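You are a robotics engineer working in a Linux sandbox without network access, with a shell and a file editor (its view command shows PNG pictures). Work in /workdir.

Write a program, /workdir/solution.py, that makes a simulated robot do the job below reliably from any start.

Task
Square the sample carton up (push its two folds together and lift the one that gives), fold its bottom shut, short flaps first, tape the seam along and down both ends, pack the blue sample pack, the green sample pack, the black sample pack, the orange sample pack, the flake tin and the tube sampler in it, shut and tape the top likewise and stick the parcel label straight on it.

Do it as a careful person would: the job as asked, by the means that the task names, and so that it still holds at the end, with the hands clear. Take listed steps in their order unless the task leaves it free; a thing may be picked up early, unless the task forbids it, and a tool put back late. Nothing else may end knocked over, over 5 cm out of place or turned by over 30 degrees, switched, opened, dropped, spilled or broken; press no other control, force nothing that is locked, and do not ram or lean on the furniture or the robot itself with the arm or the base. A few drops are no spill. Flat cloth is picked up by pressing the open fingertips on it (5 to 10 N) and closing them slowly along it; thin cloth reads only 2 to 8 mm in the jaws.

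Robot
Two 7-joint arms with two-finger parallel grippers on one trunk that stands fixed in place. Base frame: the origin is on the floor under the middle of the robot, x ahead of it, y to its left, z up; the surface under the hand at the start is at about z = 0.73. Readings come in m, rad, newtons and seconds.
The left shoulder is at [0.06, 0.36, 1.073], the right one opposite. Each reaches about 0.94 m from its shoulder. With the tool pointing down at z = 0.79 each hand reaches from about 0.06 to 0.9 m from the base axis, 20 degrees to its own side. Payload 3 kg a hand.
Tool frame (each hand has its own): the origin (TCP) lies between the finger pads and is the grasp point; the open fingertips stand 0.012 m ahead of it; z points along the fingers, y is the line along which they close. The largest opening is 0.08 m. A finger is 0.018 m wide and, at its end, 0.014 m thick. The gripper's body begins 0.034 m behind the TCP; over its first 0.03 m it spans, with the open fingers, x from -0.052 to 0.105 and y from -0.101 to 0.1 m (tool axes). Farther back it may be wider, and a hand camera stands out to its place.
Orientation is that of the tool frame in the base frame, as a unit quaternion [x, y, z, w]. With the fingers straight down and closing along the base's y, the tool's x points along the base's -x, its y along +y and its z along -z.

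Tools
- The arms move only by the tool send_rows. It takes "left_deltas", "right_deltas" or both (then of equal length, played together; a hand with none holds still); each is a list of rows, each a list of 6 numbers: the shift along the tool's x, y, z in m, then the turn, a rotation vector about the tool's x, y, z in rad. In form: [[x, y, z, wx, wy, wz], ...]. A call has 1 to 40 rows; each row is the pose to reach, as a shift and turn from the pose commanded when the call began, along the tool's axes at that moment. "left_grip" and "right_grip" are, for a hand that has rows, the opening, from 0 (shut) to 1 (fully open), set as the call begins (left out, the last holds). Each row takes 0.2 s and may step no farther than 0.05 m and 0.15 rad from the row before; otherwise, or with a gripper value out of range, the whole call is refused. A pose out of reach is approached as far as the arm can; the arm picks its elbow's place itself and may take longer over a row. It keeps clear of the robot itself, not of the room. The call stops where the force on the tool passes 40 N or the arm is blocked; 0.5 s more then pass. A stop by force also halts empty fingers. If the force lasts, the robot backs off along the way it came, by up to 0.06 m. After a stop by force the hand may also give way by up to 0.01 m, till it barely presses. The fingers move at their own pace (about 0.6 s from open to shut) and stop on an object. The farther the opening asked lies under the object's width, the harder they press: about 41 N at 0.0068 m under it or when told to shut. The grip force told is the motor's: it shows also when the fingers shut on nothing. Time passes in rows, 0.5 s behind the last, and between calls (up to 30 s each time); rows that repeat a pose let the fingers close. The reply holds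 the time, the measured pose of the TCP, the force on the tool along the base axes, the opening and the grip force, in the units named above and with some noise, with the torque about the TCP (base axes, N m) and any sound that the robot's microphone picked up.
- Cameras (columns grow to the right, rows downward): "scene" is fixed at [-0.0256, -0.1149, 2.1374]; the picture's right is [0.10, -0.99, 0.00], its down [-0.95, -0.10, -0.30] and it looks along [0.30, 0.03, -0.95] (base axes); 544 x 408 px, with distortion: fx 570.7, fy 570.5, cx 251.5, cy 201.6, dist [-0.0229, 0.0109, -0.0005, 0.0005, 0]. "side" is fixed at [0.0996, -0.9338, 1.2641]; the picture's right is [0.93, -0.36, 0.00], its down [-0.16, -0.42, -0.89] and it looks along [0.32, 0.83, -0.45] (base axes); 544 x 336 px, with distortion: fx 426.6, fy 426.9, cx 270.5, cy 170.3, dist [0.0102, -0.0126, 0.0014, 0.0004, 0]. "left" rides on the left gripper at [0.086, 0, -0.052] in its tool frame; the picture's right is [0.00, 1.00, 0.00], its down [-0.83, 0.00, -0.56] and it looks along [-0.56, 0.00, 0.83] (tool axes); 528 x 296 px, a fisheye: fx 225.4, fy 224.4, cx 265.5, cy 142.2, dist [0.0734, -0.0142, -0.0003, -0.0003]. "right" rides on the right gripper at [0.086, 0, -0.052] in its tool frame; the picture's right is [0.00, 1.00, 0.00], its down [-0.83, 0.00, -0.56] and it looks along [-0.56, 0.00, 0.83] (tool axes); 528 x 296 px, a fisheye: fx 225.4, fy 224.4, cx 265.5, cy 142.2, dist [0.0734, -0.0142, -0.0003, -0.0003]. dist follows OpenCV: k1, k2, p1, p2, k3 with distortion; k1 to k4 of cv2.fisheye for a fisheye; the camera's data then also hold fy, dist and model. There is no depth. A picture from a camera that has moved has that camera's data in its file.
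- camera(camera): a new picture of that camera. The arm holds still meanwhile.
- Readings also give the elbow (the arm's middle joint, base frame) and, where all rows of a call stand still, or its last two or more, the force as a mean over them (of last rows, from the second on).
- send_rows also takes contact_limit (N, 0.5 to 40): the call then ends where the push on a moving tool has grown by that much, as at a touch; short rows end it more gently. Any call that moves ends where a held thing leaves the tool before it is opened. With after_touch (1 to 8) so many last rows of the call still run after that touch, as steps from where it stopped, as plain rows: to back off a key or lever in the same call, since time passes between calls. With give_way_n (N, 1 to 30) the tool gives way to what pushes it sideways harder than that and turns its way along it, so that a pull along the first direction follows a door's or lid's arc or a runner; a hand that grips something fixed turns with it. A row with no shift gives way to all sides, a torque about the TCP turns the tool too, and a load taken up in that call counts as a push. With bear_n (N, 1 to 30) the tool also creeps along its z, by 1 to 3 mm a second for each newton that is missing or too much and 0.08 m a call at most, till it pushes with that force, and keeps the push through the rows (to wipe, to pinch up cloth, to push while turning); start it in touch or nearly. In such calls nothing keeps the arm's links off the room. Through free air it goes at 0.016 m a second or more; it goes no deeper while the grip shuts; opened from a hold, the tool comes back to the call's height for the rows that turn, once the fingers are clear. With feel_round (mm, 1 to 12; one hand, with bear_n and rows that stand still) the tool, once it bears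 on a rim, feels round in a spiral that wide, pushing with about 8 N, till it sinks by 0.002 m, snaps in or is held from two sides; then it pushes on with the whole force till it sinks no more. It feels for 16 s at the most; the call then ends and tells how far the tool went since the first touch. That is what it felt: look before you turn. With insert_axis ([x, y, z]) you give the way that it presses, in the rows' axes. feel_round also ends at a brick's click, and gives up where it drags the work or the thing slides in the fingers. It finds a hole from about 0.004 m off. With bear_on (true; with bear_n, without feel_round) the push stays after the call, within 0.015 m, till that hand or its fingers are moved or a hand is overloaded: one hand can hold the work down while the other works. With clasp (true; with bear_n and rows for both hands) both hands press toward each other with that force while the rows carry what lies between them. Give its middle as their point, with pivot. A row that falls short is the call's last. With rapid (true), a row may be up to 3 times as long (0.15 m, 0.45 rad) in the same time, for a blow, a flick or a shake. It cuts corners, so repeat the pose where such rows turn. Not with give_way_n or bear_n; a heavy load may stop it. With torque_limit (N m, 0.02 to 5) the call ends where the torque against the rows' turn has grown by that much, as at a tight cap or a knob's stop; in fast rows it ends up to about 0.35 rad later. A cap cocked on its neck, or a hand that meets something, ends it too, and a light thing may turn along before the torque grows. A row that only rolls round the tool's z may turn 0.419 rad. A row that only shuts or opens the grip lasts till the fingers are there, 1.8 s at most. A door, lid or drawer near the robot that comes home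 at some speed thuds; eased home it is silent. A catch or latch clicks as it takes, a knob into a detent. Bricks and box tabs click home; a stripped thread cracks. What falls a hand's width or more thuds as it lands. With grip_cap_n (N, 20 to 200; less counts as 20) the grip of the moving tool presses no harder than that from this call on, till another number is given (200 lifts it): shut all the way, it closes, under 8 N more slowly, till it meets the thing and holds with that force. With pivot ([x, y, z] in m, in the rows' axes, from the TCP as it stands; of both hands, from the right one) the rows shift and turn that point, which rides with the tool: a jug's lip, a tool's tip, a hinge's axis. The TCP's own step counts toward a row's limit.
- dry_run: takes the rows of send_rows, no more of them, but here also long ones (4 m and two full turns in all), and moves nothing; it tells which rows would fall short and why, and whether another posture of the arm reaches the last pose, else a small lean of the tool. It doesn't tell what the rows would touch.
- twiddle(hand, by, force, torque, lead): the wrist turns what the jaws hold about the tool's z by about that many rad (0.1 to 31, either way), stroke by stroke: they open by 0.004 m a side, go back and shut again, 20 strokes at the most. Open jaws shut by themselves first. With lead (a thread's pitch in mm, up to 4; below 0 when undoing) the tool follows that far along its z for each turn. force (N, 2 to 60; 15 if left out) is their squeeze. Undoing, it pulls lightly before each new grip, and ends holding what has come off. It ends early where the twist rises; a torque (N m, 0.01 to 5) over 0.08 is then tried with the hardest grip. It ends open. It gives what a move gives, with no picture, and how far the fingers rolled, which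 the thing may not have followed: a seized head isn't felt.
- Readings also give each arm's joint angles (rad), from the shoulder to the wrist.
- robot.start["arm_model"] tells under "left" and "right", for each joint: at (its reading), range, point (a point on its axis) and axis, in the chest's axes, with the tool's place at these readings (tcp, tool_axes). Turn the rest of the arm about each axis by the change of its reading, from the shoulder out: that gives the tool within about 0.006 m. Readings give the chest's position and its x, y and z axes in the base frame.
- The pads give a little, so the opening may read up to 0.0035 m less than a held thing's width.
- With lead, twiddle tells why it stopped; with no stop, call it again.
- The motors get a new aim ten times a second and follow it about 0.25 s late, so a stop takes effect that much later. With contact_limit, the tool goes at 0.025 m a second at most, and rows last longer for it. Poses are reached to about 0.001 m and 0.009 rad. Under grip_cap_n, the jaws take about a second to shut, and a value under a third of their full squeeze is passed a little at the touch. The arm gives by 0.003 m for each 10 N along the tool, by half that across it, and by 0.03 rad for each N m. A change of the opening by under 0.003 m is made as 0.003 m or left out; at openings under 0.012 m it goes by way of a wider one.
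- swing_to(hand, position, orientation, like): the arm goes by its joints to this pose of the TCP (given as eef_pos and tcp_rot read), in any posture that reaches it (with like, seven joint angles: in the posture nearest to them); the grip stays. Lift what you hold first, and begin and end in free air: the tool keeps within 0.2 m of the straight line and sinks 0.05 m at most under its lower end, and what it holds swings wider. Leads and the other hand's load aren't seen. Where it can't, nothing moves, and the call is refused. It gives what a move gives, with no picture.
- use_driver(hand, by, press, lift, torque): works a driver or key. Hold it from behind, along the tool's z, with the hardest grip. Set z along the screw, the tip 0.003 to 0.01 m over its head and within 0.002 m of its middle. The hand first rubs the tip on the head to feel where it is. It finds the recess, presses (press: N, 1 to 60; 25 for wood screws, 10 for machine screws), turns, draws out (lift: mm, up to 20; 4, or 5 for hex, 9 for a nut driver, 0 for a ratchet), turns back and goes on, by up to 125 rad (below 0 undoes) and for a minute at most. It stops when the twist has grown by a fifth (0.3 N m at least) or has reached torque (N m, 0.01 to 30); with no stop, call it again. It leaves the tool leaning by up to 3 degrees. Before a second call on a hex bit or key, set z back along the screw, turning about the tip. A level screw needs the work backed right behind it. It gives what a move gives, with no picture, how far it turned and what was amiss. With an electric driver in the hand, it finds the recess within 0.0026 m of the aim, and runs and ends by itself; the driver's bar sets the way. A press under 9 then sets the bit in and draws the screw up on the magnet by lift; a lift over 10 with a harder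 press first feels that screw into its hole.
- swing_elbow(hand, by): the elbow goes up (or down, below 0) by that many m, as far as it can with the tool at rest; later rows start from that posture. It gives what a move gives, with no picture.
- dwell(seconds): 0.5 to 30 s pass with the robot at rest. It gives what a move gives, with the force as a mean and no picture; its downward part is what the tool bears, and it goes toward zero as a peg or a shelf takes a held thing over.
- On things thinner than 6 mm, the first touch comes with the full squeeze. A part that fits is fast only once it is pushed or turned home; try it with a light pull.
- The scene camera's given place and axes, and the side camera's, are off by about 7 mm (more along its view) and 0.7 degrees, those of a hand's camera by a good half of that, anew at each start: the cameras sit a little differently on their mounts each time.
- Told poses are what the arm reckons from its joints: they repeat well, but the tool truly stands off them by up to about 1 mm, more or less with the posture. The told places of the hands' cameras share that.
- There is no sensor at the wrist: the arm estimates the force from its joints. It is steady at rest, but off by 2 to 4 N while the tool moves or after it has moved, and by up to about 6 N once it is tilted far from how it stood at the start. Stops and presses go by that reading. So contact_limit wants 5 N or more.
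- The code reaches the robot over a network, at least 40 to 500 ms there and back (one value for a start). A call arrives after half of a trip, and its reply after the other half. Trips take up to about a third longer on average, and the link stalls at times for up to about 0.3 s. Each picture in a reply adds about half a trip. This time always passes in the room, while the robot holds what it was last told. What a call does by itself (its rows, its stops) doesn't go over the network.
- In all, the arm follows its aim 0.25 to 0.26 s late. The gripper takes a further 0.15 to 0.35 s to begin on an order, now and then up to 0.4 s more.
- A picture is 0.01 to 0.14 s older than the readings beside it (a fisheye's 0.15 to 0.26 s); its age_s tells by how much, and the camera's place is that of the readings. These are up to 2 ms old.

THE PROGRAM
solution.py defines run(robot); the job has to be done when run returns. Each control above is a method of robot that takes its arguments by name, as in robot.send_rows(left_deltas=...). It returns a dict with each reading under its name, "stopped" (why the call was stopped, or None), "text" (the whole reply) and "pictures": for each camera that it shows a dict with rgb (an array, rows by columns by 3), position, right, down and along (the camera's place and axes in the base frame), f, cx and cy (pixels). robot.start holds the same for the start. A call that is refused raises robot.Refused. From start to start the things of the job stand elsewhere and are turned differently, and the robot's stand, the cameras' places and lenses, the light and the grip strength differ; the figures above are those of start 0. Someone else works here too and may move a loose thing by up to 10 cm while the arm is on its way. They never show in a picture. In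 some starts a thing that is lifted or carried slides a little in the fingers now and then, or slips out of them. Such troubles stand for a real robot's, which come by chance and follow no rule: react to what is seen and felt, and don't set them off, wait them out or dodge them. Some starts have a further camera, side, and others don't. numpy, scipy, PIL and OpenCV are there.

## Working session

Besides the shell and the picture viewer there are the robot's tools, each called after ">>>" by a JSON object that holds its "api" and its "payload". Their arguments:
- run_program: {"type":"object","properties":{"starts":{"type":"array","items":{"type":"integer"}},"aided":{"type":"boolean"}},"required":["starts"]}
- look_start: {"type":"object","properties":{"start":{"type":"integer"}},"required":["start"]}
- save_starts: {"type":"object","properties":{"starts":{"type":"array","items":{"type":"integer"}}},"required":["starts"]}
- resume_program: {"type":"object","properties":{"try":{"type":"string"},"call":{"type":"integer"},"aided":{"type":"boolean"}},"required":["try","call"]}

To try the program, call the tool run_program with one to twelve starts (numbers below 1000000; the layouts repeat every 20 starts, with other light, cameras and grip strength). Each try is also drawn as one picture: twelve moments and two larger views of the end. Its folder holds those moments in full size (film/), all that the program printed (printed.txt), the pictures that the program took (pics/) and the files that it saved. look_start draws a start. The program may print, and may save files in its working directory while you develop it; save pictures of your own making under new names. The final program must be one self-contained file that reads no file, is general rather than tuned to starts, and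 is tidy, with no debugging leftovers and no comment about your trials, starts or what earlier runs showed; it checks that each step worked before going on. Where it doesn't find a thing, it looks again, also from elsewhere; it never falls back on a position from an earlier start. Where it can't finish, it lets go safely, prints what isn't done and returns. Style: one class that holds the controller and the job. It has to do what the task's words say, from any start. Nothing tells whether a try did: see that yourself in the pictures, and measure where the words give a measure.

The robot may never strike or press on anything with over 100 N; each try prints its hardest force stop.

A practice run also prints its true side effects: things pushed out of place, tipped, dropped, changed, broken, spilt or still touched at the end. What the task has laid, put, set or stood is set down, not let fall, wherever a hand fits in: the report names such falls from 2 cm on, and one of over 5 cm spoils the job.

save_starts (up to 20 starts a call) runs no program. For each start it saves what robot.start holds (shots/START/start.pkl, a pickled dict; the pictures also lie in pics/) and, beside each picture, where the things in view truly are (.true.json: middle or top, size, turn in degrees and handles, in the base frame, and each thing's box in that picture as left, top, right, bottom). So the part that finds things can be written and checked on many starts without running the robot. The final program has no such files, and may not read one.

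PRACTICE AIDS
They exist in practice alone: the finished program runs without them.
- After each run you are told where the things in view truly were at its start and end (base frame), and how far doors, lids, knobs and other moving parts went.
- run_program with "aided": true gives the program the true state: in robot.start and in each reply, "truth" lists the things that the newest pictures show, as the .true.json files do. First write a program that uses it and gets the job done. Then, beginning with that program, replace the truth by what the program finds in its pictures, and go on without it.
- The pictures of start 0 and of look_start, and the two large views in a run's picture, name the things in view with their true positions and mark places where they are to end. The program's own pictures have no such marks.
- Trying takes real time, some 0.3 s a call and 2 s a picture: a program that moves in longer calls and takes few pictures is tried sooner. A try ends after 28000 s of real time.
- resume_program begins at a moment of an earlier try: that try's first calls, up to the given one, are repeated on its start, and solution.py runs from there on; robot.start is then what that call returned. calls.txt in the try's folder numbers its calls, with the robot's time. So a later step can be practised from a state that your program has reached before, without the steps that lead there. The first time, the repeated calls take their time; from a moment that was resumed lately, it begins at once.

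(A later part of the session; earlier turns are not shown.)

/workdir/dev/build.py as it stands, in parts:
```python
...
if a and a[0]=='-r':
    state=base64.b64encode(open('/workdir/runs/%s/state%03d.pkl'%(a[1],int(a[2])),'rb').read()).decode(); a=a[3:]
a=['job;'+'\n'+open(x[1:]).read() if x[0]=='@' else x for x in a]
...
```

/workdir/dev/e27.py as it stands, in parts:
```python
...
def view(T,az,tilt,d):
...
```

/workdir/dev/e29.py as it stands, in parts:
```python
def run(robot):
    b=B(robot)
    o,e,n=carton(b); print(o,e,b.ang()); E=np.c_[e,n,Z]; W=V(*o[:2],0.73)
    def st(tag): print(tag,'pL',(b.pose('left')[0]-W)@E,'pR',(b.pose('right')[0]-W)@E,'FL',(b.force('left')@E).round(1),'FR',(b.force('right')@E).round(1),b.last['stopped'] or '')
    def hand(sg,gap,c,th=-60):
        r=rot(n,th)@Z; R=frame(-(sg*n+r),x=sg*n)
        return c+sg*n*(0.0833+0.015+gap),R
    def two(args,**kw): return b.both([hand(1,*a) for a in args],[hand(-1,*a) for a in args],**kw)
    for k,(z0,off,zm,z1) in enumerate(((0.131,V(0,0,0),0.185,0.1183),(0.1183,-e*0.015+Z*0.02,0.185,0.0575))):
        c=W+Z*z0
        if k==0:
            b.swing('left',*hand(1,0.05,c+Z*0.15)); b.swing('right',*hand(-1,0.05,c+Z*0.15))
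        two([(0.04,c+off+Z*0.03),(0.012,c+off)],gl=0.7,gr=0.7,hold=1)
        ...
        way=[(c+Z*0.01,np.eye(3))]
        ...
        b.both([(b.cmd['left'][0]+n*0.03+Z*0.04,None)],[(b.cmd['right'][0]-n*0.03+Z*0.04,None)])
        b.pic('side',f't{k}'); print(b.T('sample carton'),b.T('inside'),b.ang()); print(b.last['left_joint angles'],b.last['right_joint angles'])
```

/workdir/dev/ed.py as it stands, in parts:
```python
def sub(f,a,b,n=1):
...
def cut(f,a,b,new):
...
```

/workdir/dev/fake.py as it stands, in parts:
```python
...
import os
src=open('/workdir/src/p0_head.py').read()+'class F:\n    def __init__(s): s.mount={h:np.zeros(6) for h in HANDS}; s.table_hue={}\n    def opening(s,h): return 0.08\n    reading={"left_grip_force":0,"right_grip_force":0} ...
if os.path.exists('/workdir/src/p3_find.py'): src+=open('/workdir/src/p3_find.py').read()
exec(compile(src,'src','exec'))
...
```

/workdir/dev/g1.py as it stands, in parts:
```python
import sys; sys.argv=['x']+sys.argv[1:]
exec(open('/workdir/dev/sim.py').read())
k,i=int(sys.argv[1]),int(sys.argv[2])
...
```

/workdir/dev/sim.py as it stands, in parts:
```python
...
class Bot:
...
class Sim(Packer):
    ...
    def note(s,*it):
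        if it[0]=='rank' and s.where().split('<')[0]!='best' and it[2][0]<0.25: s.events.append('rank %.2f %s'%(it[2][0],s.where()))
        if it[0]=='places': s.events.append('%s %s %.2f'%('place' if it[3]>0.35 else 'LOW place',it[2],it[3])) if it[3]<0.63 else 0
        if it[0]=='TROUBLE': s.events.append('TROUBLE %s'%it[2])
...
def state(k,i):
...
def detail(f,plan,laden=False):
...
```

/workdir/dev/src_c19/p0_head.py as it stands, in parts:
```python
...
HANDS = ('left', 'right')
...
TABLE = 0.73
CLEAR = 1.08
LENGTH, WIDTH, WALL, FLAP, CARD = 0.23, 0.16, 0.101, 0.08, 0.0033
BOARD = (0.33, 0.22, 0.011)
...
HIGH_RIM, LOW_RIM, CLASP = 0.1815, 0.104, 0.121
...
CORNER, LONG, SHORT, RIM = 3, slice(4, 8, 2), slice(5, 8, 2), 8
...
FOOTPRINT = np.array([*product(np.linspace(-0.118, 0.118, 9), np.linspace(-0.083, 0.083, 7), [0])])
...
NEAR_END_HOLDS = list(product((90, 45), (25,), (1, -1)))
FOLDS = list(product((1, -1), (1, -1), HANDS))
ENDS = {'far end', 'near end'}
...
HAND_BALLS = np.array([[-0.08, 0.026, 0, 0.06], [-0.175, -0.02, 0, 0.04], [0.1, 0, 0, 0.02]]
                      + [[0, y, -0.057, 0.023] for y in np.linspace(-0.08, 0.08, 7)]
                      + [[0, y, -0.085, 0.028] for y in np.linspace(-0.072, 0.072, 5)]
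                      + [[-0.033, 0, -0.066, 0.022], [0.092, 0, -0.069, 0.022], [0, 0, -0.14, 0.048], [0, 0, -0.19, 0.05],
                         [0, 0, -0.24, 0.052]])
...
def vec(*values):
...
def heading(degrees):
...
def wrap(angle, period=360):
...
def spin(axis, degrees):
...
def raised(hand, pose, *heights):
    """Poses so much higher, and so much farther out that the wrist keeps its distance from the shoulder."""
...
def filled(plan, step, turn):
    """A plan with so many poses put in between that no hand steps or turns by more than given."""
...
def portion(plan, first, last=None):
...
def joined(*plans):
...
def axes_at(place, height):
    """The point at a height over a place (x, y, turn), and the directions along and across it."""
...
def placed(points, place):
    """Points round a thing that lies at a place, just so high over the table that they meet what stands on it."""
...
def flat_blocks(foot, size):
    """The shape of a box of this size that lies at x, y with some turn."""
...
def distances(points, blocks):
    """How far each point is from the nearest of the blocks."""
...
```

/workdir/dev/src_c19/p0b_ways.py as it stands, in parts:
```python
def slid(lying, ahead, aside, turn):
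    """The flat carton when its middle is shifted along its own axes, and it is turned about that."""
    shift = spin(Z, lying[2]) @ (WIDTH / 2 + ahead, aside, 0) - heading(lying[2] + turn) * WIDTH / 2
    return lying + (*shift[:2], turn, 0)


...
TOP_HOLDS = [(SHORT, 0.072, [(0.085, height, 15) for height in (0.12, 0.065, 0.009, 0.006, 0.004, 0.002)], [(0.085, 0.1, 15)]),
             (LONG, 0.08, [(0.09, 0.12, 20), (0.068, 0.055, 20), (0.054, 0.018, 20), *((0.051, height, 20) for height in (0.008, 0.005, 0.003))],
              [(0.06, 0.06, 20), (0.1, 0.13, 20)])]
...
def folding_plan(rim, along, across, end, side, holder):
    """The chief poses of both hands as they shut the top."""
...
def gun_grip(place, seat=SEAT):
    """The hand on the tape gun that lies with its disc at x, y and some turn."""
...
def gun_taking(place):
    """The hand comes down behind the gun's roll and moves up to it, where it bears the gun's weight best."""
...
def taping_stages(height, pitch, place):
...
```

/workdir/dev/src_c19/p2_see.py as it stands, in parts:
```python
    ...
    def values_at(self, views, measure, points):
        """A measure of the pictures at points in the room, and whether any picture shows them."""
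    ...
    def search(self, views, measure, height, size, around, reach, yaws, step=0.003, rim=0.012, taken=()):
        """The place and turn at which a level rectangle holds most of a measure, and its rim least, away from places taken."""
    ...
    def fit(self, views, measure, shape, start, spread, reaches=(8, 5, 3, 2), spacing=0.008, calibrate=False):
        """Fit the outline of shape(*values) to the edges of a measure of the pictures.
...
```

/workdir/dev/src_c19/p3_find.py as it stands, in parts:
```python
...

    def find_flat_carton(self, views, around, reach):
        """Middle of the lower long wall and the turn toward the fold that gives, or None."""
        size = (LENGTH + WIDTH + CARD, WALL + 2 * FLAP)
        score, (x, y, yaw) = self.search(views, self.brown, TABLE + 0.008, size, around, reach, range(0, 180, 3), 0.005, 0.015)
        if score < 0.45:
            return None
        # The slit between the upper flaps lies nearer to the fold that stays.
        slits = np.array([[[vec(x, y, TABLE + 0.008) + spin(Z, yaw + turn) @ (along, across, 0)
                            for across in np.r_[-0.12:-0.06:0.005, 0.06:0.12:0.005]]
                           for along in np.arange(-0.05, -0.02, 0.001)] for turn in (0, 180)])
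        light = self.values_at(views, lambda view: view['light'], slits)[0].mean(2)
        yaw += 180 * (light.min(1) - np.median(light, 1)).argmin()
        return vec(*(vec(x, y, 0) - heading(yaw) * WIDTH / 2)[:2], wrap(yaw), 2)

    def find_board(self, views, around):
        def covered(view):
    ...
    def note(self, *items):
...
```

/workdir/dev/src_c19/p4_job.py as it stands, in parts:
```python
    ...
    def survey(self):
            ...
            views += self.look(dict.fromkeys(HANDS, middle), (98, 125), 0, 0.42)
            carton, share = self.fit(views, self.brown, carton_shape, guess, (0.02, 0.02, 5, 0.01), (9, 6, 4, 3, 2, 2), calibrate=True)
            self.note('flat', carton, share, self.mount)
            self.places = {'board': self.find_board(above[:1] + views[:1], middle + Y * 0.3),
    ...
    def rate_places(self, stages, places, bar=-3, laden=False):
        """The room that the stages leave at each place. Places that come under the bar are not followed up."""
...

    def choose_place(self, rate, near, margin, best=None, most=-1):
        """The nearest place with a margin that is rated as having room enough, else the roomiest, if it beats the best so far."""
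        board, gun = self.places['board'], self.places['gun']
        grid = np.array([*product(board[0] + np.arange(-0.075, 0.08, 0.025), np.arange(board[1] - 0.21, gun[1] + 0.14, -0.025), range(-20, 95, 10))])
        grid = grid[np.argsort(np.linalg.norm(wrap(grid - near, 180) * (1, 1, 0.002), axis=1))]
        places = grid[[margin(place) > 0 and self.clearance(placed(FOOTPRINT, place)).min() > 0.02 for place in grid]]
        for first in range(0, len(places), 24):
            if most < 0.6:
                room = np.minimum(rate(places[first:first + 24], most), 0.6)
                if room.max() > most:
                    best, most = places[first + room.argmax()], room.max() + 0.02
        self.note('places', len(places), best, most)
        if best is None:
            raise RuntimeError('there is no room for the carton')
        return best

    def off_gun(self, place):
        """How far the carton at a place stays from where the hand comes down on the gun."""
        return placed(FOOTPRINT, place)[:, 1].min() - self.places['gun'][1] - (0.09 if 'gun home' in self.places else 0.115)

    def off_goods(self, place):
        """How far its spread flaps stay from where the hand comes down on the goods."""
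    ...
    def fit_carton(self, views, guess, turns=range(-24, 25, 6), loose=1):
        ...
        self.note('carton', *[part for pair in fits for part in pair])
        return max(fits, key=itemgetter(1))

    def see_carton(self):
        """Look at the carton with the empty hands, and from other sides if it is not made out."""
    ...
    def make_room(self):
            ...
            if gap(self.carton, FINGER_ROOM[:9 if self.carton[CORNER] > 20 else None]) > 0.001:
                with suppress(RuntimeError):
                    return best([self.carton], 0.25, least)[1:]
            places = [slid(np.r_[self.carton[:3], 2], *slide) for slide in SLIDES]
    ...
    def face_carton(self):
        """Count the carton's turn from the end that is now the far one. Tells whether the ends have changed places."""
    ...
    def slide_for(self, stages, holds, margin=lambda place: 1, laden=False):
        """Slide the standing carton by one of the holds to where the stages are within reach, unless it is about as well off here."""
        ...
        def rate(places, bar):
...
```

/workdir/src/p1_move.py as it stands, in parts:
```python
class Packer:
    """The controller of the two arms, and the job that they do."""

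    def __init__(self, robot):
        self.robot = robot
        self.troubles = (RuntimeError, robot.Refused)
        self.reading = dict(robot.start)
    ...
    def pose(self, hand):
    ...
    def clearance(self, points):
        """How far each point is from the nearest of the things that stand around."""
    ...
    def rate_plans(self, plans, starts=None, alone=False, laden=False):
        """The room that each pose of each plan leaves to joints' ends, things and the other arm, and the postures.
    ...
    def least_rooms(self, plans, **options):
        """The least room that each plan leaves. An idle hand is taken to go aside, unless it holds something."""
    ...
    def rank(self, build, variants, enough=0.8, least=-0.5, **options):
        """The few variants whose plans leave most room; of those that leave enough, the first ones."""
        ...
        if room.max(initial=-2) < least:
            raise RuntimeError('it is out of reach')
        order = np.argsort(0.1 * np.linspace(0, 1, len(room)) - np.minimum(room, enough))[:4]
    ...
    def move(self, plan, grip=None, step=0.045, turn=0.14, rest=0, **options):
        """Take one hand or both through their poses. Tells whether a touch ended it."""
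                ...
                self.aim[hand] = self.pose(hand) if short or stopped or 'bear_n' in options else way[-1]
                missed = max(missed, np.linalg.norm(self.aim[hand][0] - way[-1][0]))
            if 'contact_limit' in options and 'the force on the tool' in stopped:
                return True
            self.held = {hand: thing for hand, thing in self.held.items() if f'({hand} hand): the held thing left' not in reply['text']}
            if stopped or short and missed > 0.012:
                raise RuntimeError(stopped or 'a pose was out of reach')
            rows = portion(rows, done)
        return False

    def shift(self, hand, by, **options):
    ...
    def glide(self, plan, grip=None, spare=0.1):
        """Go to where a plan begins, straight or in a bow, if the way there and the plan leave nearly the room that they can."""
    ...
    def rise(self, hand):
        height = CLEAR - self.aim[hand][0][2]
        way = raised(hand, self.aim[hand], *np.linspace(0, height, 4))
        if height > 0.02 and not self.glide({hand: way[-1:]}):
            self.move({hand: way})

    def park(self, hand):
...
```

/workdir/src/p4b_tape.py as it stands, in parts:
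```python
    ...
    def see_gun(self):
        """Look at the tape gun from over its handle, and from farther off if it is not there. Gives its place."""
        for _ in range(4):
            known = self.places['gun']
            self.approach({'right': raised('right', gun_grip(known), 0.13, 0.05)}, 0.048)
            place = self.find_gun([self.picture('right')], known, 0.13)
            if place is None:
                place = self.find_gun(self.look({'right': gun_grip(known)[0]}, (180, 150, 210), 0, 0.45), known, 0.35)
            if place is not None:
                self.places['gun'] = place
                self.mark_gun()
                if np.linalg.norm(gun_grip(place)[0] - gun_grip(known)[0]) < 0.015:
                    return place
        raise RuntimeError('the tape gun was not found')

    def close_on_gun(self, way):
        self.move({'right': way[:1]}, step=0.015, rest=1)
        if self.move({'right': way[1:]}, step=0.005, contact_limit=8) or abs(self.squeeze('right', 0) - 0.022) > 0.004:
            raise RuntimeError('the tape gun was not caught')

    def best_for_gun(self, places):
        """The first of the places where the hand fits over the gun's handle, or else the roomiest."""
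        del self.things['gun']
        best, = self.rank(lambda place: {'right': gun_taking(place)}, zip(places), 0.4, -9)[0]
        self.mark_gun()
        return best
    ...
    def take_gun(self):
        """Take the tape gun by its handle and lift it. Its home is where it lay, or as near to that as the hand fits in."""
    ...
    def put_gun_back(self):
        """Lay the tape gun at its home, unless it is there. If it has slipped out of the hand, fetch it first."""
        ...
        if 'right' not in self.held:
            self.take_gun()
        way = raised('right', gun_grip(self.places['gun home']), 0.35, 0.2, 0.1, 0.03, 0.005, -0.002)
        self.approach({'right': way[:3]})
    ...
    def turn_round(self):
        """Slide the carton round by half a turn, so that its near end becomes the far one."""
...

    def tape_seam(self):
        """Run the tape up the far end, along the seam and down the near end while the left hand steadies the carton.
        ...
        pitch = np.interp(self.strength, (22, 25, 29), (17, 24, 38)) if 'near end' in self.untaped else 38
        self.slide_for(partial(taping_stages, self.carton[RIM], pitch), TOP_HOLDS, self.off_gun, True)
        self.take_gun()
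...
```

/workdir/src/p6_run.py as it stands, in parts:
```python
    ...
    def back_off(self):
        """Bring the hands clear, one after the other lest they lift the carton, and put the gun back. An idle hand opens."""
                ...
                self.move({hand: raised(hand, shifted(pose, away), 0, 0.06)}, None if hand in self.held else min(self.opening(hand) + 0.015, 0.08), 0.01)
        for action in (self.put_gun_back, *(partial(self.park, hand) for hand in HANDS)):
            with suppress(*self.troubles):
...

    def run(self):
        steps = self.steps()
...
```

```bash
cd /workdir; cat > /tmp/a.py <<'E'
import sys; sys.argv=['x']
exec(open('/workdir/dev/sim.py').read())
def load(run,n):
    s=Sim(Bot(int(run[-2:]))); s.__dict__.update(pickle.load(open('/workdir/runs/%s/state%03d.pkl'%(run,n),'rb'))); s.events=[]; return s
s=load('083_start75',386); s.things['board'] = flat_blocks(TABLE, BOARD)(*s.places['board'])
print(s.places)
s.reading['left_joint angles']=[-0.5,-0.2,0,2.4,0,1,0.3]; s.reading['right_joint angles']=[ 0.614,-0.276,0.084,2.421,0.028,0.997,-0.363]
pl=vec(0.4661,0.0369,19.54)
plans=[folding_plan(*axes_at(pl,LOW_RIM),*f) for f in FOLDS]
r,p=s.rate_plans(plans)
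for i,f in enumerate(FOLDS): print(f,r[:,i].round(2))
i=FOLDS.index((1,1,'left'))
print(p['right'][:,i])
r,p=s.rate_plans([joined(portion(q,0,1),filled(q,1,0.2)) for q in plans[i:i+1]]); print(r[:,0].round(2))
E
python3 /tmp/a.py
```

```text
{'board': array([ 0.491,  0.35 , -1.966]), 'gun': array([ 0.533, -0.226, -4.519]), 'label': array([ 0.496, -0.41 , -0.477]), 'leaflet': array([0.699, 0.063, 4.066]), 'gun home': array([ 0.533, -0.226, -4.519])}
(1, 1, 'left') [0.97 0.8  0.81 0.85 0.83 0.3  0.3  0.3  0.3  0.3  0.3  0.3  0.25 0.4  0.67 0.92 0.84 0.38 0.24 0.24 0.24 0.24 0.24 0.24 0.24 0.41 0.68]
(1, 1, 'right') [ 0.53  0.96  0.98  0.66  0.51  0.3   0.3   0.3   0.3   0.3   0.3   0.3   0.3  -1.01 -3.12 -3.08 -3.33 -2.99 -1.58  0.04  0.04 -1.2  -0.07 -0.01 -1.   -1.08 -1.04]
(1, -1, 'left') [ 0.96  0.8   0.81  0.81  0.76  0.3   0.3   0.3   0.3   0.3   0.3   0.32  0.3   0.3  -2.44 -0.38 -2.2  -0.51  0.29  0.3   0.3   0.3   0.3   0.3   0.3   0.3  -0.98]
(1, -1, 'right') [ 0.53  0.96  0.98  0.66  0.51  0.3   0.3   0.3   0.3   0.3   0.3   0.3   0.3  -2.    0.42  0.75 -1.28  0.28 -0.41  0.95  0.95  0.95  0.46  0.95  0.73  0.78  0.38]
(-1, 1, 'left') [ 0.53  0.96  0.98  0.66  0.59  0.02  0.02  0.02  0.02  0.02  0.02 -2.   -2.    0.9   0.9   0.9   0.88  0.9   0.55  1.    0.92  0.76  1.    0.72  0.15  0.73  0.96]
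(-1, 1, 'right') [ 0.95  0.8   0.82  0.74  0.64  0.64  0.83  1.   -0.54 -0.72  0.3   0.3   0.3   0.3  -0.63 -0.33 -1.12 -0.72 -0.36 -2.71 -2.04  0.04 -1.81 -0.43  0.3   0.28 -1.11]
(-1, -1, 'left') [ 0.53  0.96  0.98  0.66  0.51 -2.   -2.   -2.   -3.24 -3.8  -3.25 -2.   -2.16 -3.06 -0.91 -2.02 -1.7  -1.87 -1.88 -2.29 -2.   -2.   -1.54  0.04  0.04  0.24 -0.02]
(-1, -1, 'right') [0.97 0.8  0.81 0.84 0.82 0.82 0.85 1.   1.   1.   0.65 1.   1.   1.   0.92 0.76 1.   0.72 0.33 0.62 0.62 0.62 0.62 0.62 0.62 0.72 0.96]
[[ 0.47  -0.394  0.579  2.746  0.252  0.677  0.486]
 [ 0.308 -0.096  0.721  2.798  0.023  0.348  0.666]
 [ 0.12  -0.012  0.743  2.64  -0.412  0.307  0.903]
 [ 0.068  0.199  0.711  2.518 -0.812  0.324  1.169]
 [ 0.156  0.331  0.589  2.449 -1.046  0.315  1.345]
 [-0.598  0.783  1.347  2.633 -2.174  0.958  2.077]
 [-0.598  0.783  1.347  2.633 -2.174  0.958  2.077]
 [-0.598  0.783  1.347  2.633 -2.174  0.958  2.077]
 [-0.598  0.783  1.347  2.633 -2.174  0.958  2.077]
 [-0.598  0.783  1.347  2.633 -2.174  0.958  2.077]
 [-0.598  0.783  1.347  2.633 -2.174  0.958  2.077]
 [-0.788  0.687  1.682  2.713 -1.925  0.942  2.015]
 [-1.009  0.817  1.996  2.747 -1.298  0.996  1.59 ]
 [-1.438  1.226  1.881  2.769 -1.2    1.189  0.227]
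 [-0.973  1.198  1.66   2.201 -1.16   1.356 -0.704]
 [-0.927  1.248  1.466  2.228 -1.314  1.226 -0.674]
 [-0.774  1.221  1.527  2.182 -1.256  1.264 -0.556]
 [-0.855  1.492  1.456  2.22  -1.26   0.998 -0.665]
 [-0.797  1.516  1.374  2.193 -1.331  0.937 -0.643]
 [-0.797  1.516  1.374  2.193 -1.331  0.937 -0.643]
 [-0.797  1.516  1.374  2.193 -1.331  0.937 -0.643]
 [-0.797  1.516  1.374  2.193 -1.331  0.937 -0.643]
 [-0.797  1.516  1.374  2.193 -1.331  0.937 -0.643]
 [-0.797  1.516  1.374  2.193 -1.331  0.937 -0.643]
 [-0.797  1.516  1.374  2.193 -1.331  0.937 -0.643]
 [-0.852  1.484  1.463  2.22  -1.251  0.998 -0.661]
 [-0.979  1.433  1.659  2.228 -1.066  1.15  -0.735]]
[0.95 0.8  0.82 0.74 0.64 0.48 0.3  0.3  0.3  0.3  0.3  0.3  0.3  0.3  0.3  0.3  0.3  0.3  0.3  0.3  0.3  0.3  0.3  0.44 0.27 0.29 0.32 0.35 0.38 0.41 0.48 0.55 0.61 0.66 0.9  0.82 0.84 0.6  0.28 0.13 0.13 0.13 0.13
 0.13 0.13 0.13 0.13 0.13 0.13 0.31 0.63]
```

```bash
cd /workdir; for d in runs/07[6-9]* runs/08*; do awk -v d=$(basename $d) '/==== 16/{f=1} /==== end 16/{f=0; print d,p,r,$0} f&&/^places/{p=$3" "$4" "$5" "$6" "$7} f&&/^rank \(-?1, -?1, /{r=$0}' $d/log.txt 2>/dev/null | sed 's/==== end 16 shutting the top//; s/call.*//; s/  */ /g'; done | cut -c1-150
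```

```text
076_start10 rank (-1, -1, 'right') [ 0.8489 -2. -2. -2. ] True 
078_start10 [ 0.4976 0.0139 10.3401] 0.66 rank (-1, -1, 'right') [ 0.51 -0.1347 -0.5482 -2. ] True 
080_start44 [ 0.4882 -0.1346 -10.0243] 0.799 rank (-1, 1, 'left') [ 0.6489 0.096 -2. -2. ] True 
080_start49 [ 0.575 -0.0785 81.1691] 0.866 rank (-1, -1, 'left') [ 0.5756 -0.9778 -2. -2. ] True 
080_start57 [ 0.5637 -0.0993 -20.2441] 0.949 rank (-1, 1, 'left') [ 0.649 0.3 -2. -2. ] True 
080_start68 [ 0.4275 -0.0903 -10.1598] 0.836 rank (-1, 1, 'left') [ 0.5359 -0.3833 -2. -2. ] True 
081_start40 [ 0.4041 -0.1177 89.8804] 0.771 rank (1, 1, 'left') [ 0.4713 -0.2466 -1.2993 -2. ] True 
081_start43 [ 0.466 -0.0543 -20.2452] 0.799 rank (-1, 1, 'left') [ 0.649 0.2693 -2. -2. ] True 
081_start50 [0.5003 0.0118 9.9922] 0.664 rank (-1, -1, 'right') [ 0.5142 0.3 -0.1317 -2. ] True 
081_start52 [ 0.4513 -0.0521 -19.4543] 0.689 rank (-1, 1, 'left') [ 0.5388 0.072 -2. -2. ] True 
081_start58 [ 0.5166 -0.0317 -10.6053] 0.949 rank (-1, 1, 'left') [ 0.6489 0.0705 -2. -2. ] True 
083_start40 [ 0.4054 -0.1177 89.5331] 0.77 rank (1, 1, 'left') [ 0.4701 -0.2364 -1.2955 -2. ] True 
083_start41 [ 0.4641 -0.0832 -20.6474] 0.559 rank (-1, 1, 'left') [ 0.4094 0.269 -2. -2. ] True 
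083_start42 [ 0.4296 -0.0873 -19.8437] 0.472 rank (-1, 1, 'left') [ 0.3222 -0.1363 -1.9832 -2. ] True 
083_start46 [ 0.4778 -0.1263 -10.1854] 0.799 rank (-1, 1, 'left') [ 0.649 0.2233 -2. -2. ] True 
083_start71 [ 0.4799 -0.0268 -20.1861] 0.861 rank (-1, 1, 'left') [ 0.5614 0.2344 0.083 -2. ] True 
083_start75 [ 0.4661 0.0369 19.5379] 0.63 rank (1, 1, 'left') [ 0.2404 0.3299 -2. -2. ] True 
083_start76 [ 0.4848 -0.0322 -15.1329] 0.799 rank (-1, 1, 'left') [ 0.6489 0.0934 -1.2295 -2. ] True 
083_start79 [ 0.4934 0.0369 19.3108] 0.926 rank (-1, -1, 'right') [ 0.6262 0.2842 -0.0736 -2. ] True 
```

```bash
cd /workdir; cat runs/083_start42/printed.txt | cut -c1-200; for d in runs/08[013]*; do awk -v d=$(basename $d) '/==== (6|17) /{f=$2; p=""} /==== end (6|17) /{print d,f,p,($0~/True/?"ok":"BAD"),t+0; f=0; t=0} f&&/^places/{sub(/^places [0-9]* /,""); p=$0} f&&/^TROUBLE/{t++}' $d/log.txt 2>/dev/null | sed 's/  */ /g; s/\[ /[/; s/ \]/]/'; done | cut -c1-150 | paste - - | cut -c1-170
```

```text
Trouble in taping the top: stopped in row 2 (right hand): the force on the tool passed its limit at 40 N (the readings are from after the stop); the commanded pose is now the measured one
Trouble in taping the top: stopped in row 10 (left hand): the force on the tool passed its limit at 40 N (the readings are from after the stop); the commanded pose is now the measured one
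Trouble in taping the top: stopped in row 3 (right hand): the force on the tool passed its limit at 43 N (the readings are from after the stop); the commanded pose is now the measured one
Trouble in taping the top: stopped in row 10 (left hand): the force on the tool passed its limit at 48 N (the readings are from after the stop) (hand on the other arm); the commanded pose is now the m
FAILED 17 taping the top call 589
080_start40 6 [0.3614 -0.0423 46.9624] 0.689 BAD 3	080_start41 6 [0.3579 -0.0824 48.6576] 0.847 BAD 1
080_start42 6 [0.3461 -0.0561 49.8257] 0.743 BAD 1	080_start43 6 [0.5267 -0.026 19.7476] 0.88 ok 0
080_start44 6 [0.4394 -0.0357 39.8164] 1.136 ok 0	080_start44 17 [0.4635 -0.0849 29.2435] 0.7 BAD 2
080_start45 6 [0.3473 -0.0666 48.0118] 0.814 BAD 3	080_start49 6 [0.6005 -0.0065 10.2995] 1.199 ok 0
080_start49 17 [0.5726 -0.0544 20.8388] 0.55 BAD 2	080_start50 6 [0.4369 0.0353 40.7485] 1.05 BAD 1
080_start53 6 [0.4193 -0.0018 37.2582] 0.627 BAD 2	080_start57 6 [0.6135 -0.0242 12.7787] 0.686 ok 2
080_start57 17 [0.6087 -0.0751 4.1894] 0.7 ok 0	080_start58 6 [0.5527 0.039 20.8824] 0.846 ok 0
080_start68 6 [0.4332 -0.0156 40.5201] 0.915 ok 0	080_start68 17 [0.4525 -0.1232 32.5899] 0.458 BAD 2
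081_start40 6 [0.4056 -0.04 40.6323] 0.655 ok 0	081_start40 17 [0.355 -0.0429 71.5282] 0.197 BAD 3
081_start41 6 [0.4119 -0.0342 39.9304] 0.804 BAD 1	081_start43 6 [0.511 -0.025 20.1955] 0.641 ok 1
081_start43 17 [0.5024 -0.0013 -9.919] 0.7 ok 0	081_start44 6 [0.4423 -0.0353 39.859] 1.091 BAD 2
081_start45 6 [0.4318 -0.0755 30.5327] 0.353 BAD 1	081_start46 6 [0.4794 -0.0588 31.7335] 0.989 BAD 3
081_start47 6 [0.4143 0.0416 39.7723] 0.843 BAD 4	081_start50 6 [0.4938 0.0404 20.3763] 0.664 ok 0
081_start50 17 [0.4981 0.0137 10.237] 0.462 ok 0	081_start52 6 [0.5026 -0.0021 21.5306] 0.667 ok 0
081_start52 17 [0.4535 -0.0351 22.9262] 0.467 ok 0	081_start53 6 [0.5055 0.0728 22.3373] 0.981 BAD 4
081_start58 6 [0.5668 -0.0087 20.3948] 1.082 ok 0	081_start58 17 [0.5207 0.015 -10.0444] 0.7 ok 0
083_start40 6 [0.4122 -0.0422 40.3091] 0.734 ok 0	083_start40 17 [0.413 -0.0657 31.3576] 0.513 ok 0
083_start41 6 [0.4556 -0.011 -9.5674] 0.309 ok 0	083_start41 17 [0.4079 0.0423 0.2256] 0.615 ok 0
083_start42 6 [0.3933 -0.0317 50.8198] 0.614 ok 0	083_start42 17 [0.3471 -0.0835 70.3033] 0.226 BAD 4
083_start44 6 [0.4884 -0.0612 29.9215] 0.565 ok 1	083_start45 6 [0.3807 -0.0988 59.8116] -0.184 BAD 4
083_start46 6 [0.5266 -0.0763 29.5305] 1.24 ok 0	083_start46 17 [0.5101 -0.1018 17.7846] 0.634 ok 0
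083_start71 6 [0.4863 0.0424 21.5369] 0.635 ok 0	083_start71 17 [0.4569 0.0717 -0.5256] 0.687 ok 0
083_start75 6 [0.4406 0.0399 40.6653] 1.003 ok 0	083_start75 17 [0.4657 0.0396 30.] 0.42 BAD 4
083_start76 6 [0.532 -0.0024 20.7727] 0.74 ok 0	083_start76 17 [0.5286 -0.0064 -9.8857] 0.7 ok 0
083_start79 6 [0.5219 0.0646 20.946] 0.725 ok 0	083_start79 17 [0.4918 0.0395 19.9344] 0.55 ok 0
```

```bash
cd /workdir; cp -r src dev/src_c20; cat > /tmp/e.py <<'E'
exec(open('/workdir/dev/ed.py').read())
# 1 corner
sub('p4_job.py',"""        return max(fits, key=itemgetter(1))
""","""        values, share = max(fits, key=itemgetter(1))
        if values[CORNER] < 5:
            values[CORNER] = 2
        return values, share
""")
# 2 slit
cut('p3_find.py','    def find_flat_carton','    def find_board','''    def find_flat_carton(self, views, around, reach):
        """Middle of the lower long wall and the turn toward the fold that gives, perhaps the wrong way round, or None."""
        size = (LENGTH + WIDTH + CARD, WALL + 2 * FLAP)
        score, (x, y, yaw) = self.search(views, self.brown, TABLE + 0.008, size, around, reach, range(0, 180, 3), 0.005, 0.015)
        return self.by_slit(views, vec(*(vec(x, y, 0) - heading(yaw) * WIDTH / 2)[:2], yaw, 2)) if score > 0.45 else None

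    def by_slit(self, views, lying):
        """The flat carton the right way round: the slit between its upper flaps lies nearer to the fold that stays."""
        middle = vec(*lying[:2], TABLE + 0.008) + heading(lying[2]) * WIDTH / 2
        slits = np.array([[[middle + spin(Z, lying[2] + turn) @ (along, across, 0) for across in np.r_[-0.12:-0.06:0.005, 0.06:0.12:0.005]]
                           for along in np.arange(-0.05, -0.02, 0.001)] for turn in (0, 180)])
        light = self.values_at(views, lambda view: view['light'], slits)[0].mean(2)
        return slid(lying, 0, 0, 180 * (light.min(1) - np.median(light, 1)).argmin())

''')
sub('p0_head.py',"    return lying + (*shift[:2], turn, 0)","    return lying + (*shift[:2], wrap(lying[2] + turn) - lying[2], 0)") if 0 else None
sub('p4_job.py',"""            carton, share = self.fit(views, self.brown, carton_shape, guess, (0.02, 0.02, 5, 0.01), (9, 6, 4, 3, 2, 2), calibrate=True)
""","""            fit = partial(self.fit, views, self.brown, carton_shape, spread=(0.02, 0.02, 5, 0.01), reaches=(9, 6, 4, 3, 2, 2), calibrate=True)
            carton, share = fit(self.by_slit(views[2:], fit(guess)[0]))
""")
# 3 feeder
sub('p4b_tape.py',"""        del self.things['gun']
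        best, = self.rank(lambda place: {'right': gun_taking(place)}, zip(places), 0.4, -9)[0]
""","""        def clears_feeder(place):
            at, axes = gun_grip(place)
            return (distances(at + HAND_BALLS[:, :3] @ axes.T, self.things['feeder']) - HAND_BALLS[:, 3])[3:].min() > 0.002

        del self.things['gun']
        best, = self.rank(lambda place: {'right': gun_taking(place)}, zip([*filter(clears_feeder, places)] or places), 0.4, -9)[0]
""")
# 4 move
sub('p1_move.py',"""                missed = max(missed, np.linalg.norm(self.aim[hand][0] - way[-1][0]))
""","""                missed = max(missed, np.linalg.norm(self.aim[hand][0] - way[-1][0]), 0.12 * np.linalg.norm(self.aim[hand][1] - way[-1][1]))
""")
sub('p1_move.py',"""            rows = portion(rows, done)
""","""            rows = filled({hand: [self.aim[hand], *way[done:]] for hand, way in rows.items()}, 0.049, 0.149)
""")
sub('p1_move.py',"""        height = CLEAR - self.aim[hand][0][2]
        way = raised(hand, self.aim[hand], *np.linspace(0, height, 4))
        if height > 0.02 and not self.glide({hand: way[-1:]}):
            self.move({hand: way})
""","""        \"\"\"Lift a hand clear of all things. One that gets stuck well over the table has to swing from there.\"\"\"
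        height = CLEAR - self.aim[hand][0][2]
        way = raised(hand, self.aim[hand], *np.linspace(0, height, 4))
        try:
            if height > 0.02 and not self.glide({hand: way[-1:]}):
                self.move({hand: way})
        except OutOfReach:
            if self.aim[hand][0][2] < TABLE + 0.14:
                raise
""")
sub('p1_move.py',"""            if stopped or short and missed > 0.012:
                raise RuntimeError(stopped or 'a pose was out of reach')
""","""            if stopped:
                raise RuntimeError(stopped)
            if short and missed > 0.012:
                raise OutOfReach('a pose was out of reach')
""")
sub('p1_move.py',"raise RuntimeError('it is out of reach')","raise OutOfReach('it is out of reach')")
sub('p4_job.py',"""                with suppress(RuntimeError):
                    return best""","""                with suppress(OutOfReach):
                    return best""")
sub('p1_move.py',"class Packer:\n",'''class OutOfReach(RuntimeError):
    """An arm cannot take a pose."""


class Packer:
''')
sub('p0_head.py',"FOLDS = list(product((1, -1), (1, -1), HANDS))","FOLDS = list(product((-1, 1), (1, -1), HANDS))")
# 5 attempt
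cut('p6_run.py','        for _ in range(4):\n            try:','    def run(self)','''        for _ in range(4):
            troubled = False
            try:
                with suppress(GunLost):
                    self.put_gun_back()
                step()
            except self.troubles as trouble:
                print(f'Trouble in {name}: {trouble}')
                self.note('TROUBLE', name, trouble)
                troubled = True
                self.back_off()
            with suppress(*self.troubles):
                if troubled and self.carton is not None:
                    self.see_carton()
                if worked():
                    return True
        return False

''') if 0 else None
cut('p6_run.py','        for _ in range(4):\n            try:','    def run(self)','''        for _ in range(4):
            troubled = False
            try:
                self.put_gun_back()
                step()
            except self.troubles as trouble:
                print(f'Trouble in {name}: {trouble}')
                self.note('TROUBLE', name, trouble)
                troubled = True
                self.back_off()
            with suppress(*self.troubles):
                if troubled and self.carton is not None:
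                    self.see_carton()
                if worked():
                    return True
        return False

''')
E
python3 /tmp/e.py; cat dev/ed.py; grep -n "def slid" src/*; python3 dev/build.py 0-19 && echo ok
```

```text
def sub(f,a,b,n=1):
    f='/workdir/src/'+f+('' if f.endswith('.py') else '.py'); s=open(f).read(); assert s.count(a)>=1,(f,a); open(f,'w').write(s.replace(a,b) if n==0 else s.replace(a,b,n))
def cut(f,a,b,new):
    f='/workdir/src/'+f+('' if f.endswith('.py') else '.py'); s=open(f).read(); i=s.index(a); j=s.index(b,i+1) if b else len(s); open(f,'w').write(s[:i]+new+s[j:])
src/p0b_ways.py:1:def slid(lying, ahead, aside, turn):
src/p0b_ways.py:91:def slide_places(start, goal):
src/p4_job.py:249:    def slide_for(self, stages, holds, margin=lambda place: 1, laden=False):
src/p4_job.py:251:        def slide(place):
ok
```

```bash
cd /workdir; cat > /tmp/e.py <<'E'
exec(open('/workdir/dev/ed.py').read())
sub('p6_run.py',"""                self.put_gun_back()
                step()
""","""                if 'gun' in self.held.values():
                    self.put_gun_back()
                step()
""")
sub('p6_run.py',"for action in (self.put_gun_back, *(partial","for action in (*[self.put_gun_back] * 3, *(partial")
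cut('p4_job.py','    def choose_place','    def off_gun','''    def choose_place(self, rate, near, margin, best=None, most=-1):
        """The nearest place with a margin that is rated as having room enough, else the roomiest, if it beats the best so far.

        Where room is short, the places between those of the first grid are tried too.
        """
        board, gun = self.places['board'], self.places['gun']
        grid = np.array([*product(board[0] + np.arange(-0.075, 0.08, 0.025), np.arange(board[1] - 0.21, gun[1] + 0.14, -0.025), range(-20, 95, 10))])
        grid = grid[np.argsort(np.linalg.norm(wrap(grid - near, 180) * (1, 1, 0.002), axis=1))]
        for shift, enough in ((0, 0.6), ((0.0125, 0.0125, 5), 0.25), ((0.0125, 0, 0), 0.15), ((0, 0.0125, 5), 0.15)):
            places = (grid + shift)[[margin(place) > 0 and self.clearance(placed(FOOTPRINT, place)).min() > 0.02 for place in grid + shift]]
            for first in range(0, len(places), 24):
                if most < enough:
                    room = np.minimum(rate(places[first:first + 24], most), 0.6)
                    if room.max() > most:
                        best, most = places[first + room.argmax()], room.max() + 0.02
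        self.note('places', len(places), best, most)
        if best is None:
            raise RuntimeError('there is no room for the carton')
        return best

''')
sub('p4b_tape.py',"TOP_HOLDS, self.off_gun, True)","TOP_HOLDS, lambda place: min(self.off_gun(place), 0.001 * (56 - place[2])), True)")
E
python3 /tmp/e.py; cat > /tmp/b.py <<'E'
import sys; sys.argv=['x']
exec(open('/workdir/dev/sim.py').read())
def one(a):
    k,i,pitch=a
    s=state(k,i); s.events=[]; t=time.process_time(); got=[]
    s.note=lambda *it: got.append(it)
    s.face_carton()
    s.choose_place(lambda places,bar: s.rate_places(partial(taping_stages,s.carton[RIM],pitch),places,bar,True), s.carton[:3], lambda place: min(s.off_gun(place), 0.001*(56-place[2])))
    return a,got[-1][1:],round(time.process_time()-t)
from multiprocessing import Pool
with Pool(2) as p:
    for r in p.imap(one,[(k,i,pitch) for k in (2,5,0,8) for i in (5,16) for pitch in (17,27,38)]): print(*r,flush=True)
E
ls /tmp/sim_{0,2,5,8}_{5,16}.pkl; time python3 /tmp/b.py
```

```text
/tmp/sim_0_16.pkl
/tmp/sim_0_5.pkl
/tmp/sim_2_16.pkl
/tmp/sim_2_5.pkl
/tmp/sim_5_16.pkl
/tmp/sim_5_5.pkl
/tmp/sim_8_16.pkl
/tmp/sim_8_5.pkl
(2, 5, 17) (165, array([ 0.419, -0.03 , 30.   ]), np.float64(0.02)) 6
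(2, 5, 27) (165, array([ 0.394, -0.03 , 30.   ]), np.float64(0.02)) 6
(2, 5, 38) (165, array([ 0.381, -0.017, 45.   ]), np.float64(0.3014051792700152)) 4
(2, 16, 17) (212, array([ 0.406,  0.033, -5.   ]), np.float64(0.0993714331924944)) 8
(2, 16, 27) (212, array([ 0.431, -0.067, 25.   ]), np.float64(-0.2864717066223386)) 8
(2, 16, 38) (212, array([ 0.406,  0.033, -5.   ]), np.float64(0.0993714331924944)) 9
(5, 5, 17) (221, array([ 0.415, -0.088, 55.   ]), np.float64(-0.12804750690835967)) 10
(5, 5, 27) (221, array([ 0.428, -0.1  , 20.   ]), np.float64(0.008637840910048027)) 9
(5, 5, 38) (221, array([ 0.428, -0.075, 30.   ]), np.float64(0.24506539543121295)) 5
(5, 16, 17) (210, array([ 0.39 , -0.113, 55.   ]), np.float64(-0.649182717391656)) 8
(5, 16, 27) (210, array([ 0.39 , -0.113, 55.   ]), np.float64(-0.649182717391656)) 8
(5, 16, 38) (210, array([ 0.415, -0.125, 20.   ]), np.float64(-0.15380173581817494)) 9
(0, 5, 17) (196, array([ 0.459, -0.041, 30.   ]), np.float64(0.05164858541730681)) 8
(0, 5, 27) (196, array([ 0.447, -0.041, 30.   ]), np.float64(0.18411156210132265)) 5
(0, 5, 38) (196, array([ 0.409, -0.041, 40.   ]), np.float64(0.4163280031720421)) 3
(0, 16, 17) (229, array([ 0.409,  0.022, -5.   ]), np.float64(0.10911170338584907)) 9
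(0, 16, 27) (229, array([ 0.409, -0.041, 30.   ]), np.float64(0.034496249043385316)) 9
(0, 16, 38) (229, array([ 0.397, -0.029, 35.   ]), np.float64(0.23426798836968366)) 5
(8, 5, 17) (230, array([ 0.445, -0.002, 35.   ]), np.float64(0.36911682268132057)) 4
(8, 5, 27) (230, array([ 0.432, -0.014, 40.   ]), np.float64(0.4070968113211659)) 3
(8, 5, 38) (230, array([ 0.432, -0.039, 40.   ]), np.float64(0.62)) 2
(8, 16, 17) (291, array([ 0.395,  0.048, -5.   ]), np.float64(0.300887484564607)) 6
(8, 16, 27) (291, array([ 0.432, -0.039, 30.   ]), np.float64(0.2537788279061289)) 3
(8, 16, 38) (291, array([ 0.382, -0.014, 40.   ]), np.float64(0.41999960166668077)) 3
real	1m23.993s
user	2m24.099s
sys	0m7.033s
```

```bash
cd /workdir; cat > /tmp/b.py <<'E'
import sys; sys.argv=['x']
exec(open('/workdir/dev/sim.py').read())
s=state(5,16); print(s.places,s.carton)
def show(place,pitch):
    print('==',place,pitch)
    for plans in taping_stages(LOW_RIM,pitch,vec(*place)):
        r=s.least_rooms(plans,laden=True); print(r); detail(s,plans[r.argmax()],True)
show((0.415,-0.125,20),38); show((0.415,-0.125,20),17)
b=s.places['board']
for pitch in (17,38):
  for turn in range(-50,60,10):
    grid=np.array([*product(b[0]+np.arange(-0.075,0.1,0.0125),np.arange(b[1]-0.18,s.places['gun'][1]+0.14,-0.0125),[turn])])
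    grid=grid[[s.off_gun(p)>0 and s.clearance(placed(FOOTPRINT,p)).min()>0.015 for p in grid]]
    if len(grid):
        r=s.rate_places(partial(taping_stages,LOW_RIM,pitch),grid,-1,True); print(pitch,len(grid),grid[r.argmax()],r.max().round(2))
E
time python3 /tmp/b.py
```

```text
{'board': array([0.378, 0.21 , 1.472]), 'gun': array([ 0.452, -0.368,  3.153]), 'label': array([ 0.428, -0.562,  1.826]), 'leaflet': array([ 0.602, -0.027,  3.238]), 'gun home': array([ 0.452, -0.368,  3.153])} [  0.453  -0.175 -20.     90.     45.     55.     45.     55.      0.104]
== (0.415, -0.125, 20) 38
[-0.168]
   right -0.17 1.00q4/g0:77 1.00q2/g0:-5 1.00q4/g1:76 0.00q4/g1:64 0.22q4/g1:24 0.33q4/g1:18 0.10q4/g1:20 0.16q4/g1:169
[0.111 0.111 0.111 0.111 0.111]
   left 0.97 1.00q7/h0:222 1.00q7/h13:140 1.00q7/h13:140 1.00q7/h13:140 0.98q7/h13:206 1.00q4/h13:283
   right 0.11 1.00q4/g0:77 1.00q2/g0:-5 1.00q4/g0:57 1.00q4/g1:77 1.00q4/g1:77 1.00q4/g1:77
    h16-a4:105 h16-elbow:113 h14-h0:108 h14-h0:49 h0-h0:110 h7-g2:96
[-0.114 -0.114 -0.114 -0.114]
   left 0.33 0.73q4/h6:158 0.33q6/h6:116 0.33q6/h6:116 0.33q6/h6:116 0.67q4/h6:174 1.00q4/h6:174
   right -0.11 0.07q4/g1:79 0.07q4/g1:79 0.03q4/g1:23 0.15q4/g1:18 0.01q4/g1:169 0.01q4/g1:169
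    h0-g0:51 h0-g1:50 h0-g0:76 h0-g0:58 a1-g0:119 a4-elbow:236
== (0.415, -0.125, 20) 17
[-2.]
   right -2.0 1.00q4/g0:77 1.00q2/g0:-5 1.00q4/g1:76 -2.00q4/h0:56 0.21q4/h0:11 0.16q4/g1:18 0.00q4/g1:20 -0.04q4/g1:169
[0.111 0.111 0.111 0.111 0.111]
   left 0.97 1.00q7/h0:222 1.00q7/h13:140 1.00q7/h13:140 1.00q7/h13:140 0.98q7/h13:206 1.00q4/h13:283
   right 0.11 1.00q4/g0:77 1.00q2/g0:-5 1.00q4/g0:57 1.00q4/g1:77 1.00q4/g1:77 1.00q4/g1:77
    h16-a4:105 h16-elbow:113 h14-h0:108 h14-h0:49 h0-h0:110 h7-g2:96
[-1.248 -1.248 -1.248 -1.248]
   left 0.33 0.73q4/h6:158 0.33q6/h6:116 0.33q6/h6:116 0.33q6/h6:116 0.67q4/h6:174 1.00q4/h6:174
   right -1.25 0.07q4/g1:79 0.07q4/g1:79 0.07q4/h0:11 0.15q4/g1:18 0.01q4/g1:169 0.01q4/g1:169
    h0-g0:51 h0-g1:50 h0-g1:103 h0-g0:58 a1-g0:119 a4-elbow:235
17 71 [  0.34   -0.058 -50.   ] -2.0
17 70 [  0.34   -0.058 -40.   ] -2.0
17 90 [  0.34   -0.045 -30.   ] -2.0
17 110 [  0.34   -0.033 -20.   ] -2.0
17 152 [  0.44  -0.02 -10.  ] -0.95
17 208 [0.465 0.005 0.   ] -1.7
17 165 [ 0.328 -0.02  10.   ] -2.0
17 114 [ 0.453 -0.12  20.   ] -1.02
17 90 [ 0.415 -0.045 30.   ] -0.66
17 73 [ 0.428 -0.045 40.   ] -1.43
17 70 [ 0.403 -0.133 50.   ] -1.01
38 71 [  0.34   -0.058 -50.   ] -2.0
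38 70 [  0.34   -0.058 -40.   ] -2.0
38 90 [  0.34   -0.045 -30.   ] -2.0
38 110 [  0.34   -0.033 -20.   ] -2.0
38 152 [  0.44   -0.033 -10.   ] -0.92
38 208 [0.428 0.005 0.   ] -0.76
38 165 [ 0.328 -0.02  10.   ] -2.0
38 114 [ 0.415 -0.12  20.   ] -0.02
38 90 [ 0.39 -0.07 30.  ] -0.05
38 73 [ 0.39  -0.058 40.   ] -0.44
38 70 [ 0.378 -0.058 50.   ] -0.58
real	0m25.143s
user	0m23.843s
sys	0m0.640s
```

```bash
cd /workdir; cat > /tmp/e.py <<'E'
exec(open('/workdir/dev/ed.py').read())
cut('p4b_tape.py','    def tape_seam','        self.take_gun()\n        rim, along, across','''    def slide_for_taping(self):
        """Slide the carton to where the gun's stroke is within reach. Gives the gun's pitch at the near end.

        There the wall pries the gun out of the jaws: the weaker they are, the flatter it is held, as far as there is room.
        """
        def margin(place):
            return min(self.off_gun(place), 0.001 * (56 - place[2]))

        flattest = np.interp(self.strength, (22, 25, 29), (17, 24, 38)) if 'near end' in self.untaped else 38
        for pitch in (*np.arange(flattest, 35, 7), 38):
            stages = partial(taping_stages, self.carton[RIM], pitch)
            with suppress(OutOfReach):
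                self.choose_place(partial(self.rate_places, stages, laden=True), self.carton[:3], margin, most=-0.1)
                break
        self.note('pitch', flattest, pitch)
        self.slide_for(stages, TOP_HOLDS, margin, True)
        return pitch

    def tape_seam(self):
        """Run the tape up the far end, along the seam and down the near end while the left hand steadies the carton."""
        if self.untaped - {'cut'} == {'near end'}:
            self.turn_round()
        pitch = self.slide_for_taping()
''')
sub('p4_job.py',"raise RuntimeError('there is no room for the carton')","raise OutOfReach('there is no room for the carton')")
E
python3 /tmp/e.py; sed -i "s/if it\[0\]=='places': s.events/if it[0]=='pitch': s.events.append('pitch %.0f %.0f'%it[1:])\n        if it[0]=='places': s.events/" dev/sim.py; time G=22 python3 dev/sim.py -p 5 2 | cut -c1-420
```

```text
## 5 ok cpu 246 slides 4
  1: swing l; swing r; arms -2 h16-a2 swing<approach<begin
  2: place [ 0.403 -0.1    0.   ] 0.62; swing r
  4: swing l; swing r
  6: LOW place None -0.10; LOW place [ 0.453 -0.1   20.   ] 0.02; pitch 17 24; place-slide; LOW place [ 0.453 -0.1   20.   ] 0.30; rank 0.20 best_for_gun<take_gun<tape_seam; rank 0.12 lean_on<tape_seam; rank 0.00 lean_on<tape_seam; joint 0 r4 roll<tape_seam; thing -7 own shoulder roll<roll_on_wall<tape_seam
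  7: place [  0.403  -0.125 -10.   ] 0.36; place-slide; swing l; swing r
  8: swing l; swing r
  9: place [  0.453  -0.175 -20.   ] 0.52; place-slide
  14: swing l
  16: place [  0.453  -0.175 -20.   ] 0.53
  17: LOW place None -0.10; pitch 17 38; LOW place [ 0.415 -0.125 20.   ] -0.15; place-slide; swing r; swing l; LOW place [ 0.415 -0.125 20.   ] 0.13; rank 0.20 best_for_gun<take_gun<tape_seam; rank 0.10 lean_on<tape_seam; rank -0.12 lean_on<tape_seam; joint 0 r4 roll<tape_seam; thing -16 own shoulder roll<tape_seam
  18: HELD swing r
## 2 ok cpu 188 slides 5
  1: swing l; swing r
  2: place [ 0.369 -0.055 10.   ] 0.62; swing r
  4: arms 2 h16-a2 glide<approach<begin
  6: LOW place [ 0.419 -0.03  30.   ] 0.02; pitch 17 17; place-slide; LOW place [ 0.419 -0.03  30.   ] 0.30; rank 0.20 best_for_gun<take_gun<tape_seam; rank 0.00 lean_on<tape_seam; joint 0 r4 roll<roll_on_wall<tape_seam; thing -9 own shoulder roll<roll_on_wall<tape_seam
  7: LOW place [  0.394  -0.08  -10.   ] 0.35; place-slide; place [  0.394  -0.08  -10.   ] 0.62; swing l; swing r
  9: place [  0.419  -0.08  -20.   ] 0.55; place-slide
  10: swing l
  16: place [  0.444  -0.105 -10.   ] 0.56; place-slide
  17: LOW place [ 0.406  0.033 -5.   ] 0.10; pitch 17 17; place-slide; place [ 0.406  0.033 -5.   ] 0.38; rank 0.21 best_for_gun<take_gun<tape_seam; rank 0.08 lean_on<tape_seam; short right 0.004 roll<roll_on_wall<tape_seam; arms 2 h16-a2 glide<approach<begin; thing -6 rg0-leaflet roll<roll_on_wall<tape_seam
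real	4m9.239s
user	7m12.047s
sys	0m2.086s
```

```bash
cd /workdir; sed -i 's/self.troubles = (RuntimeError, robot.Refused)/self.troubles = (RuntimeError, ValueError, robot.Refused)/' src/p1_move.py; MF=7 python3 dev/build.py 0-19
```

```text
(no output)
```

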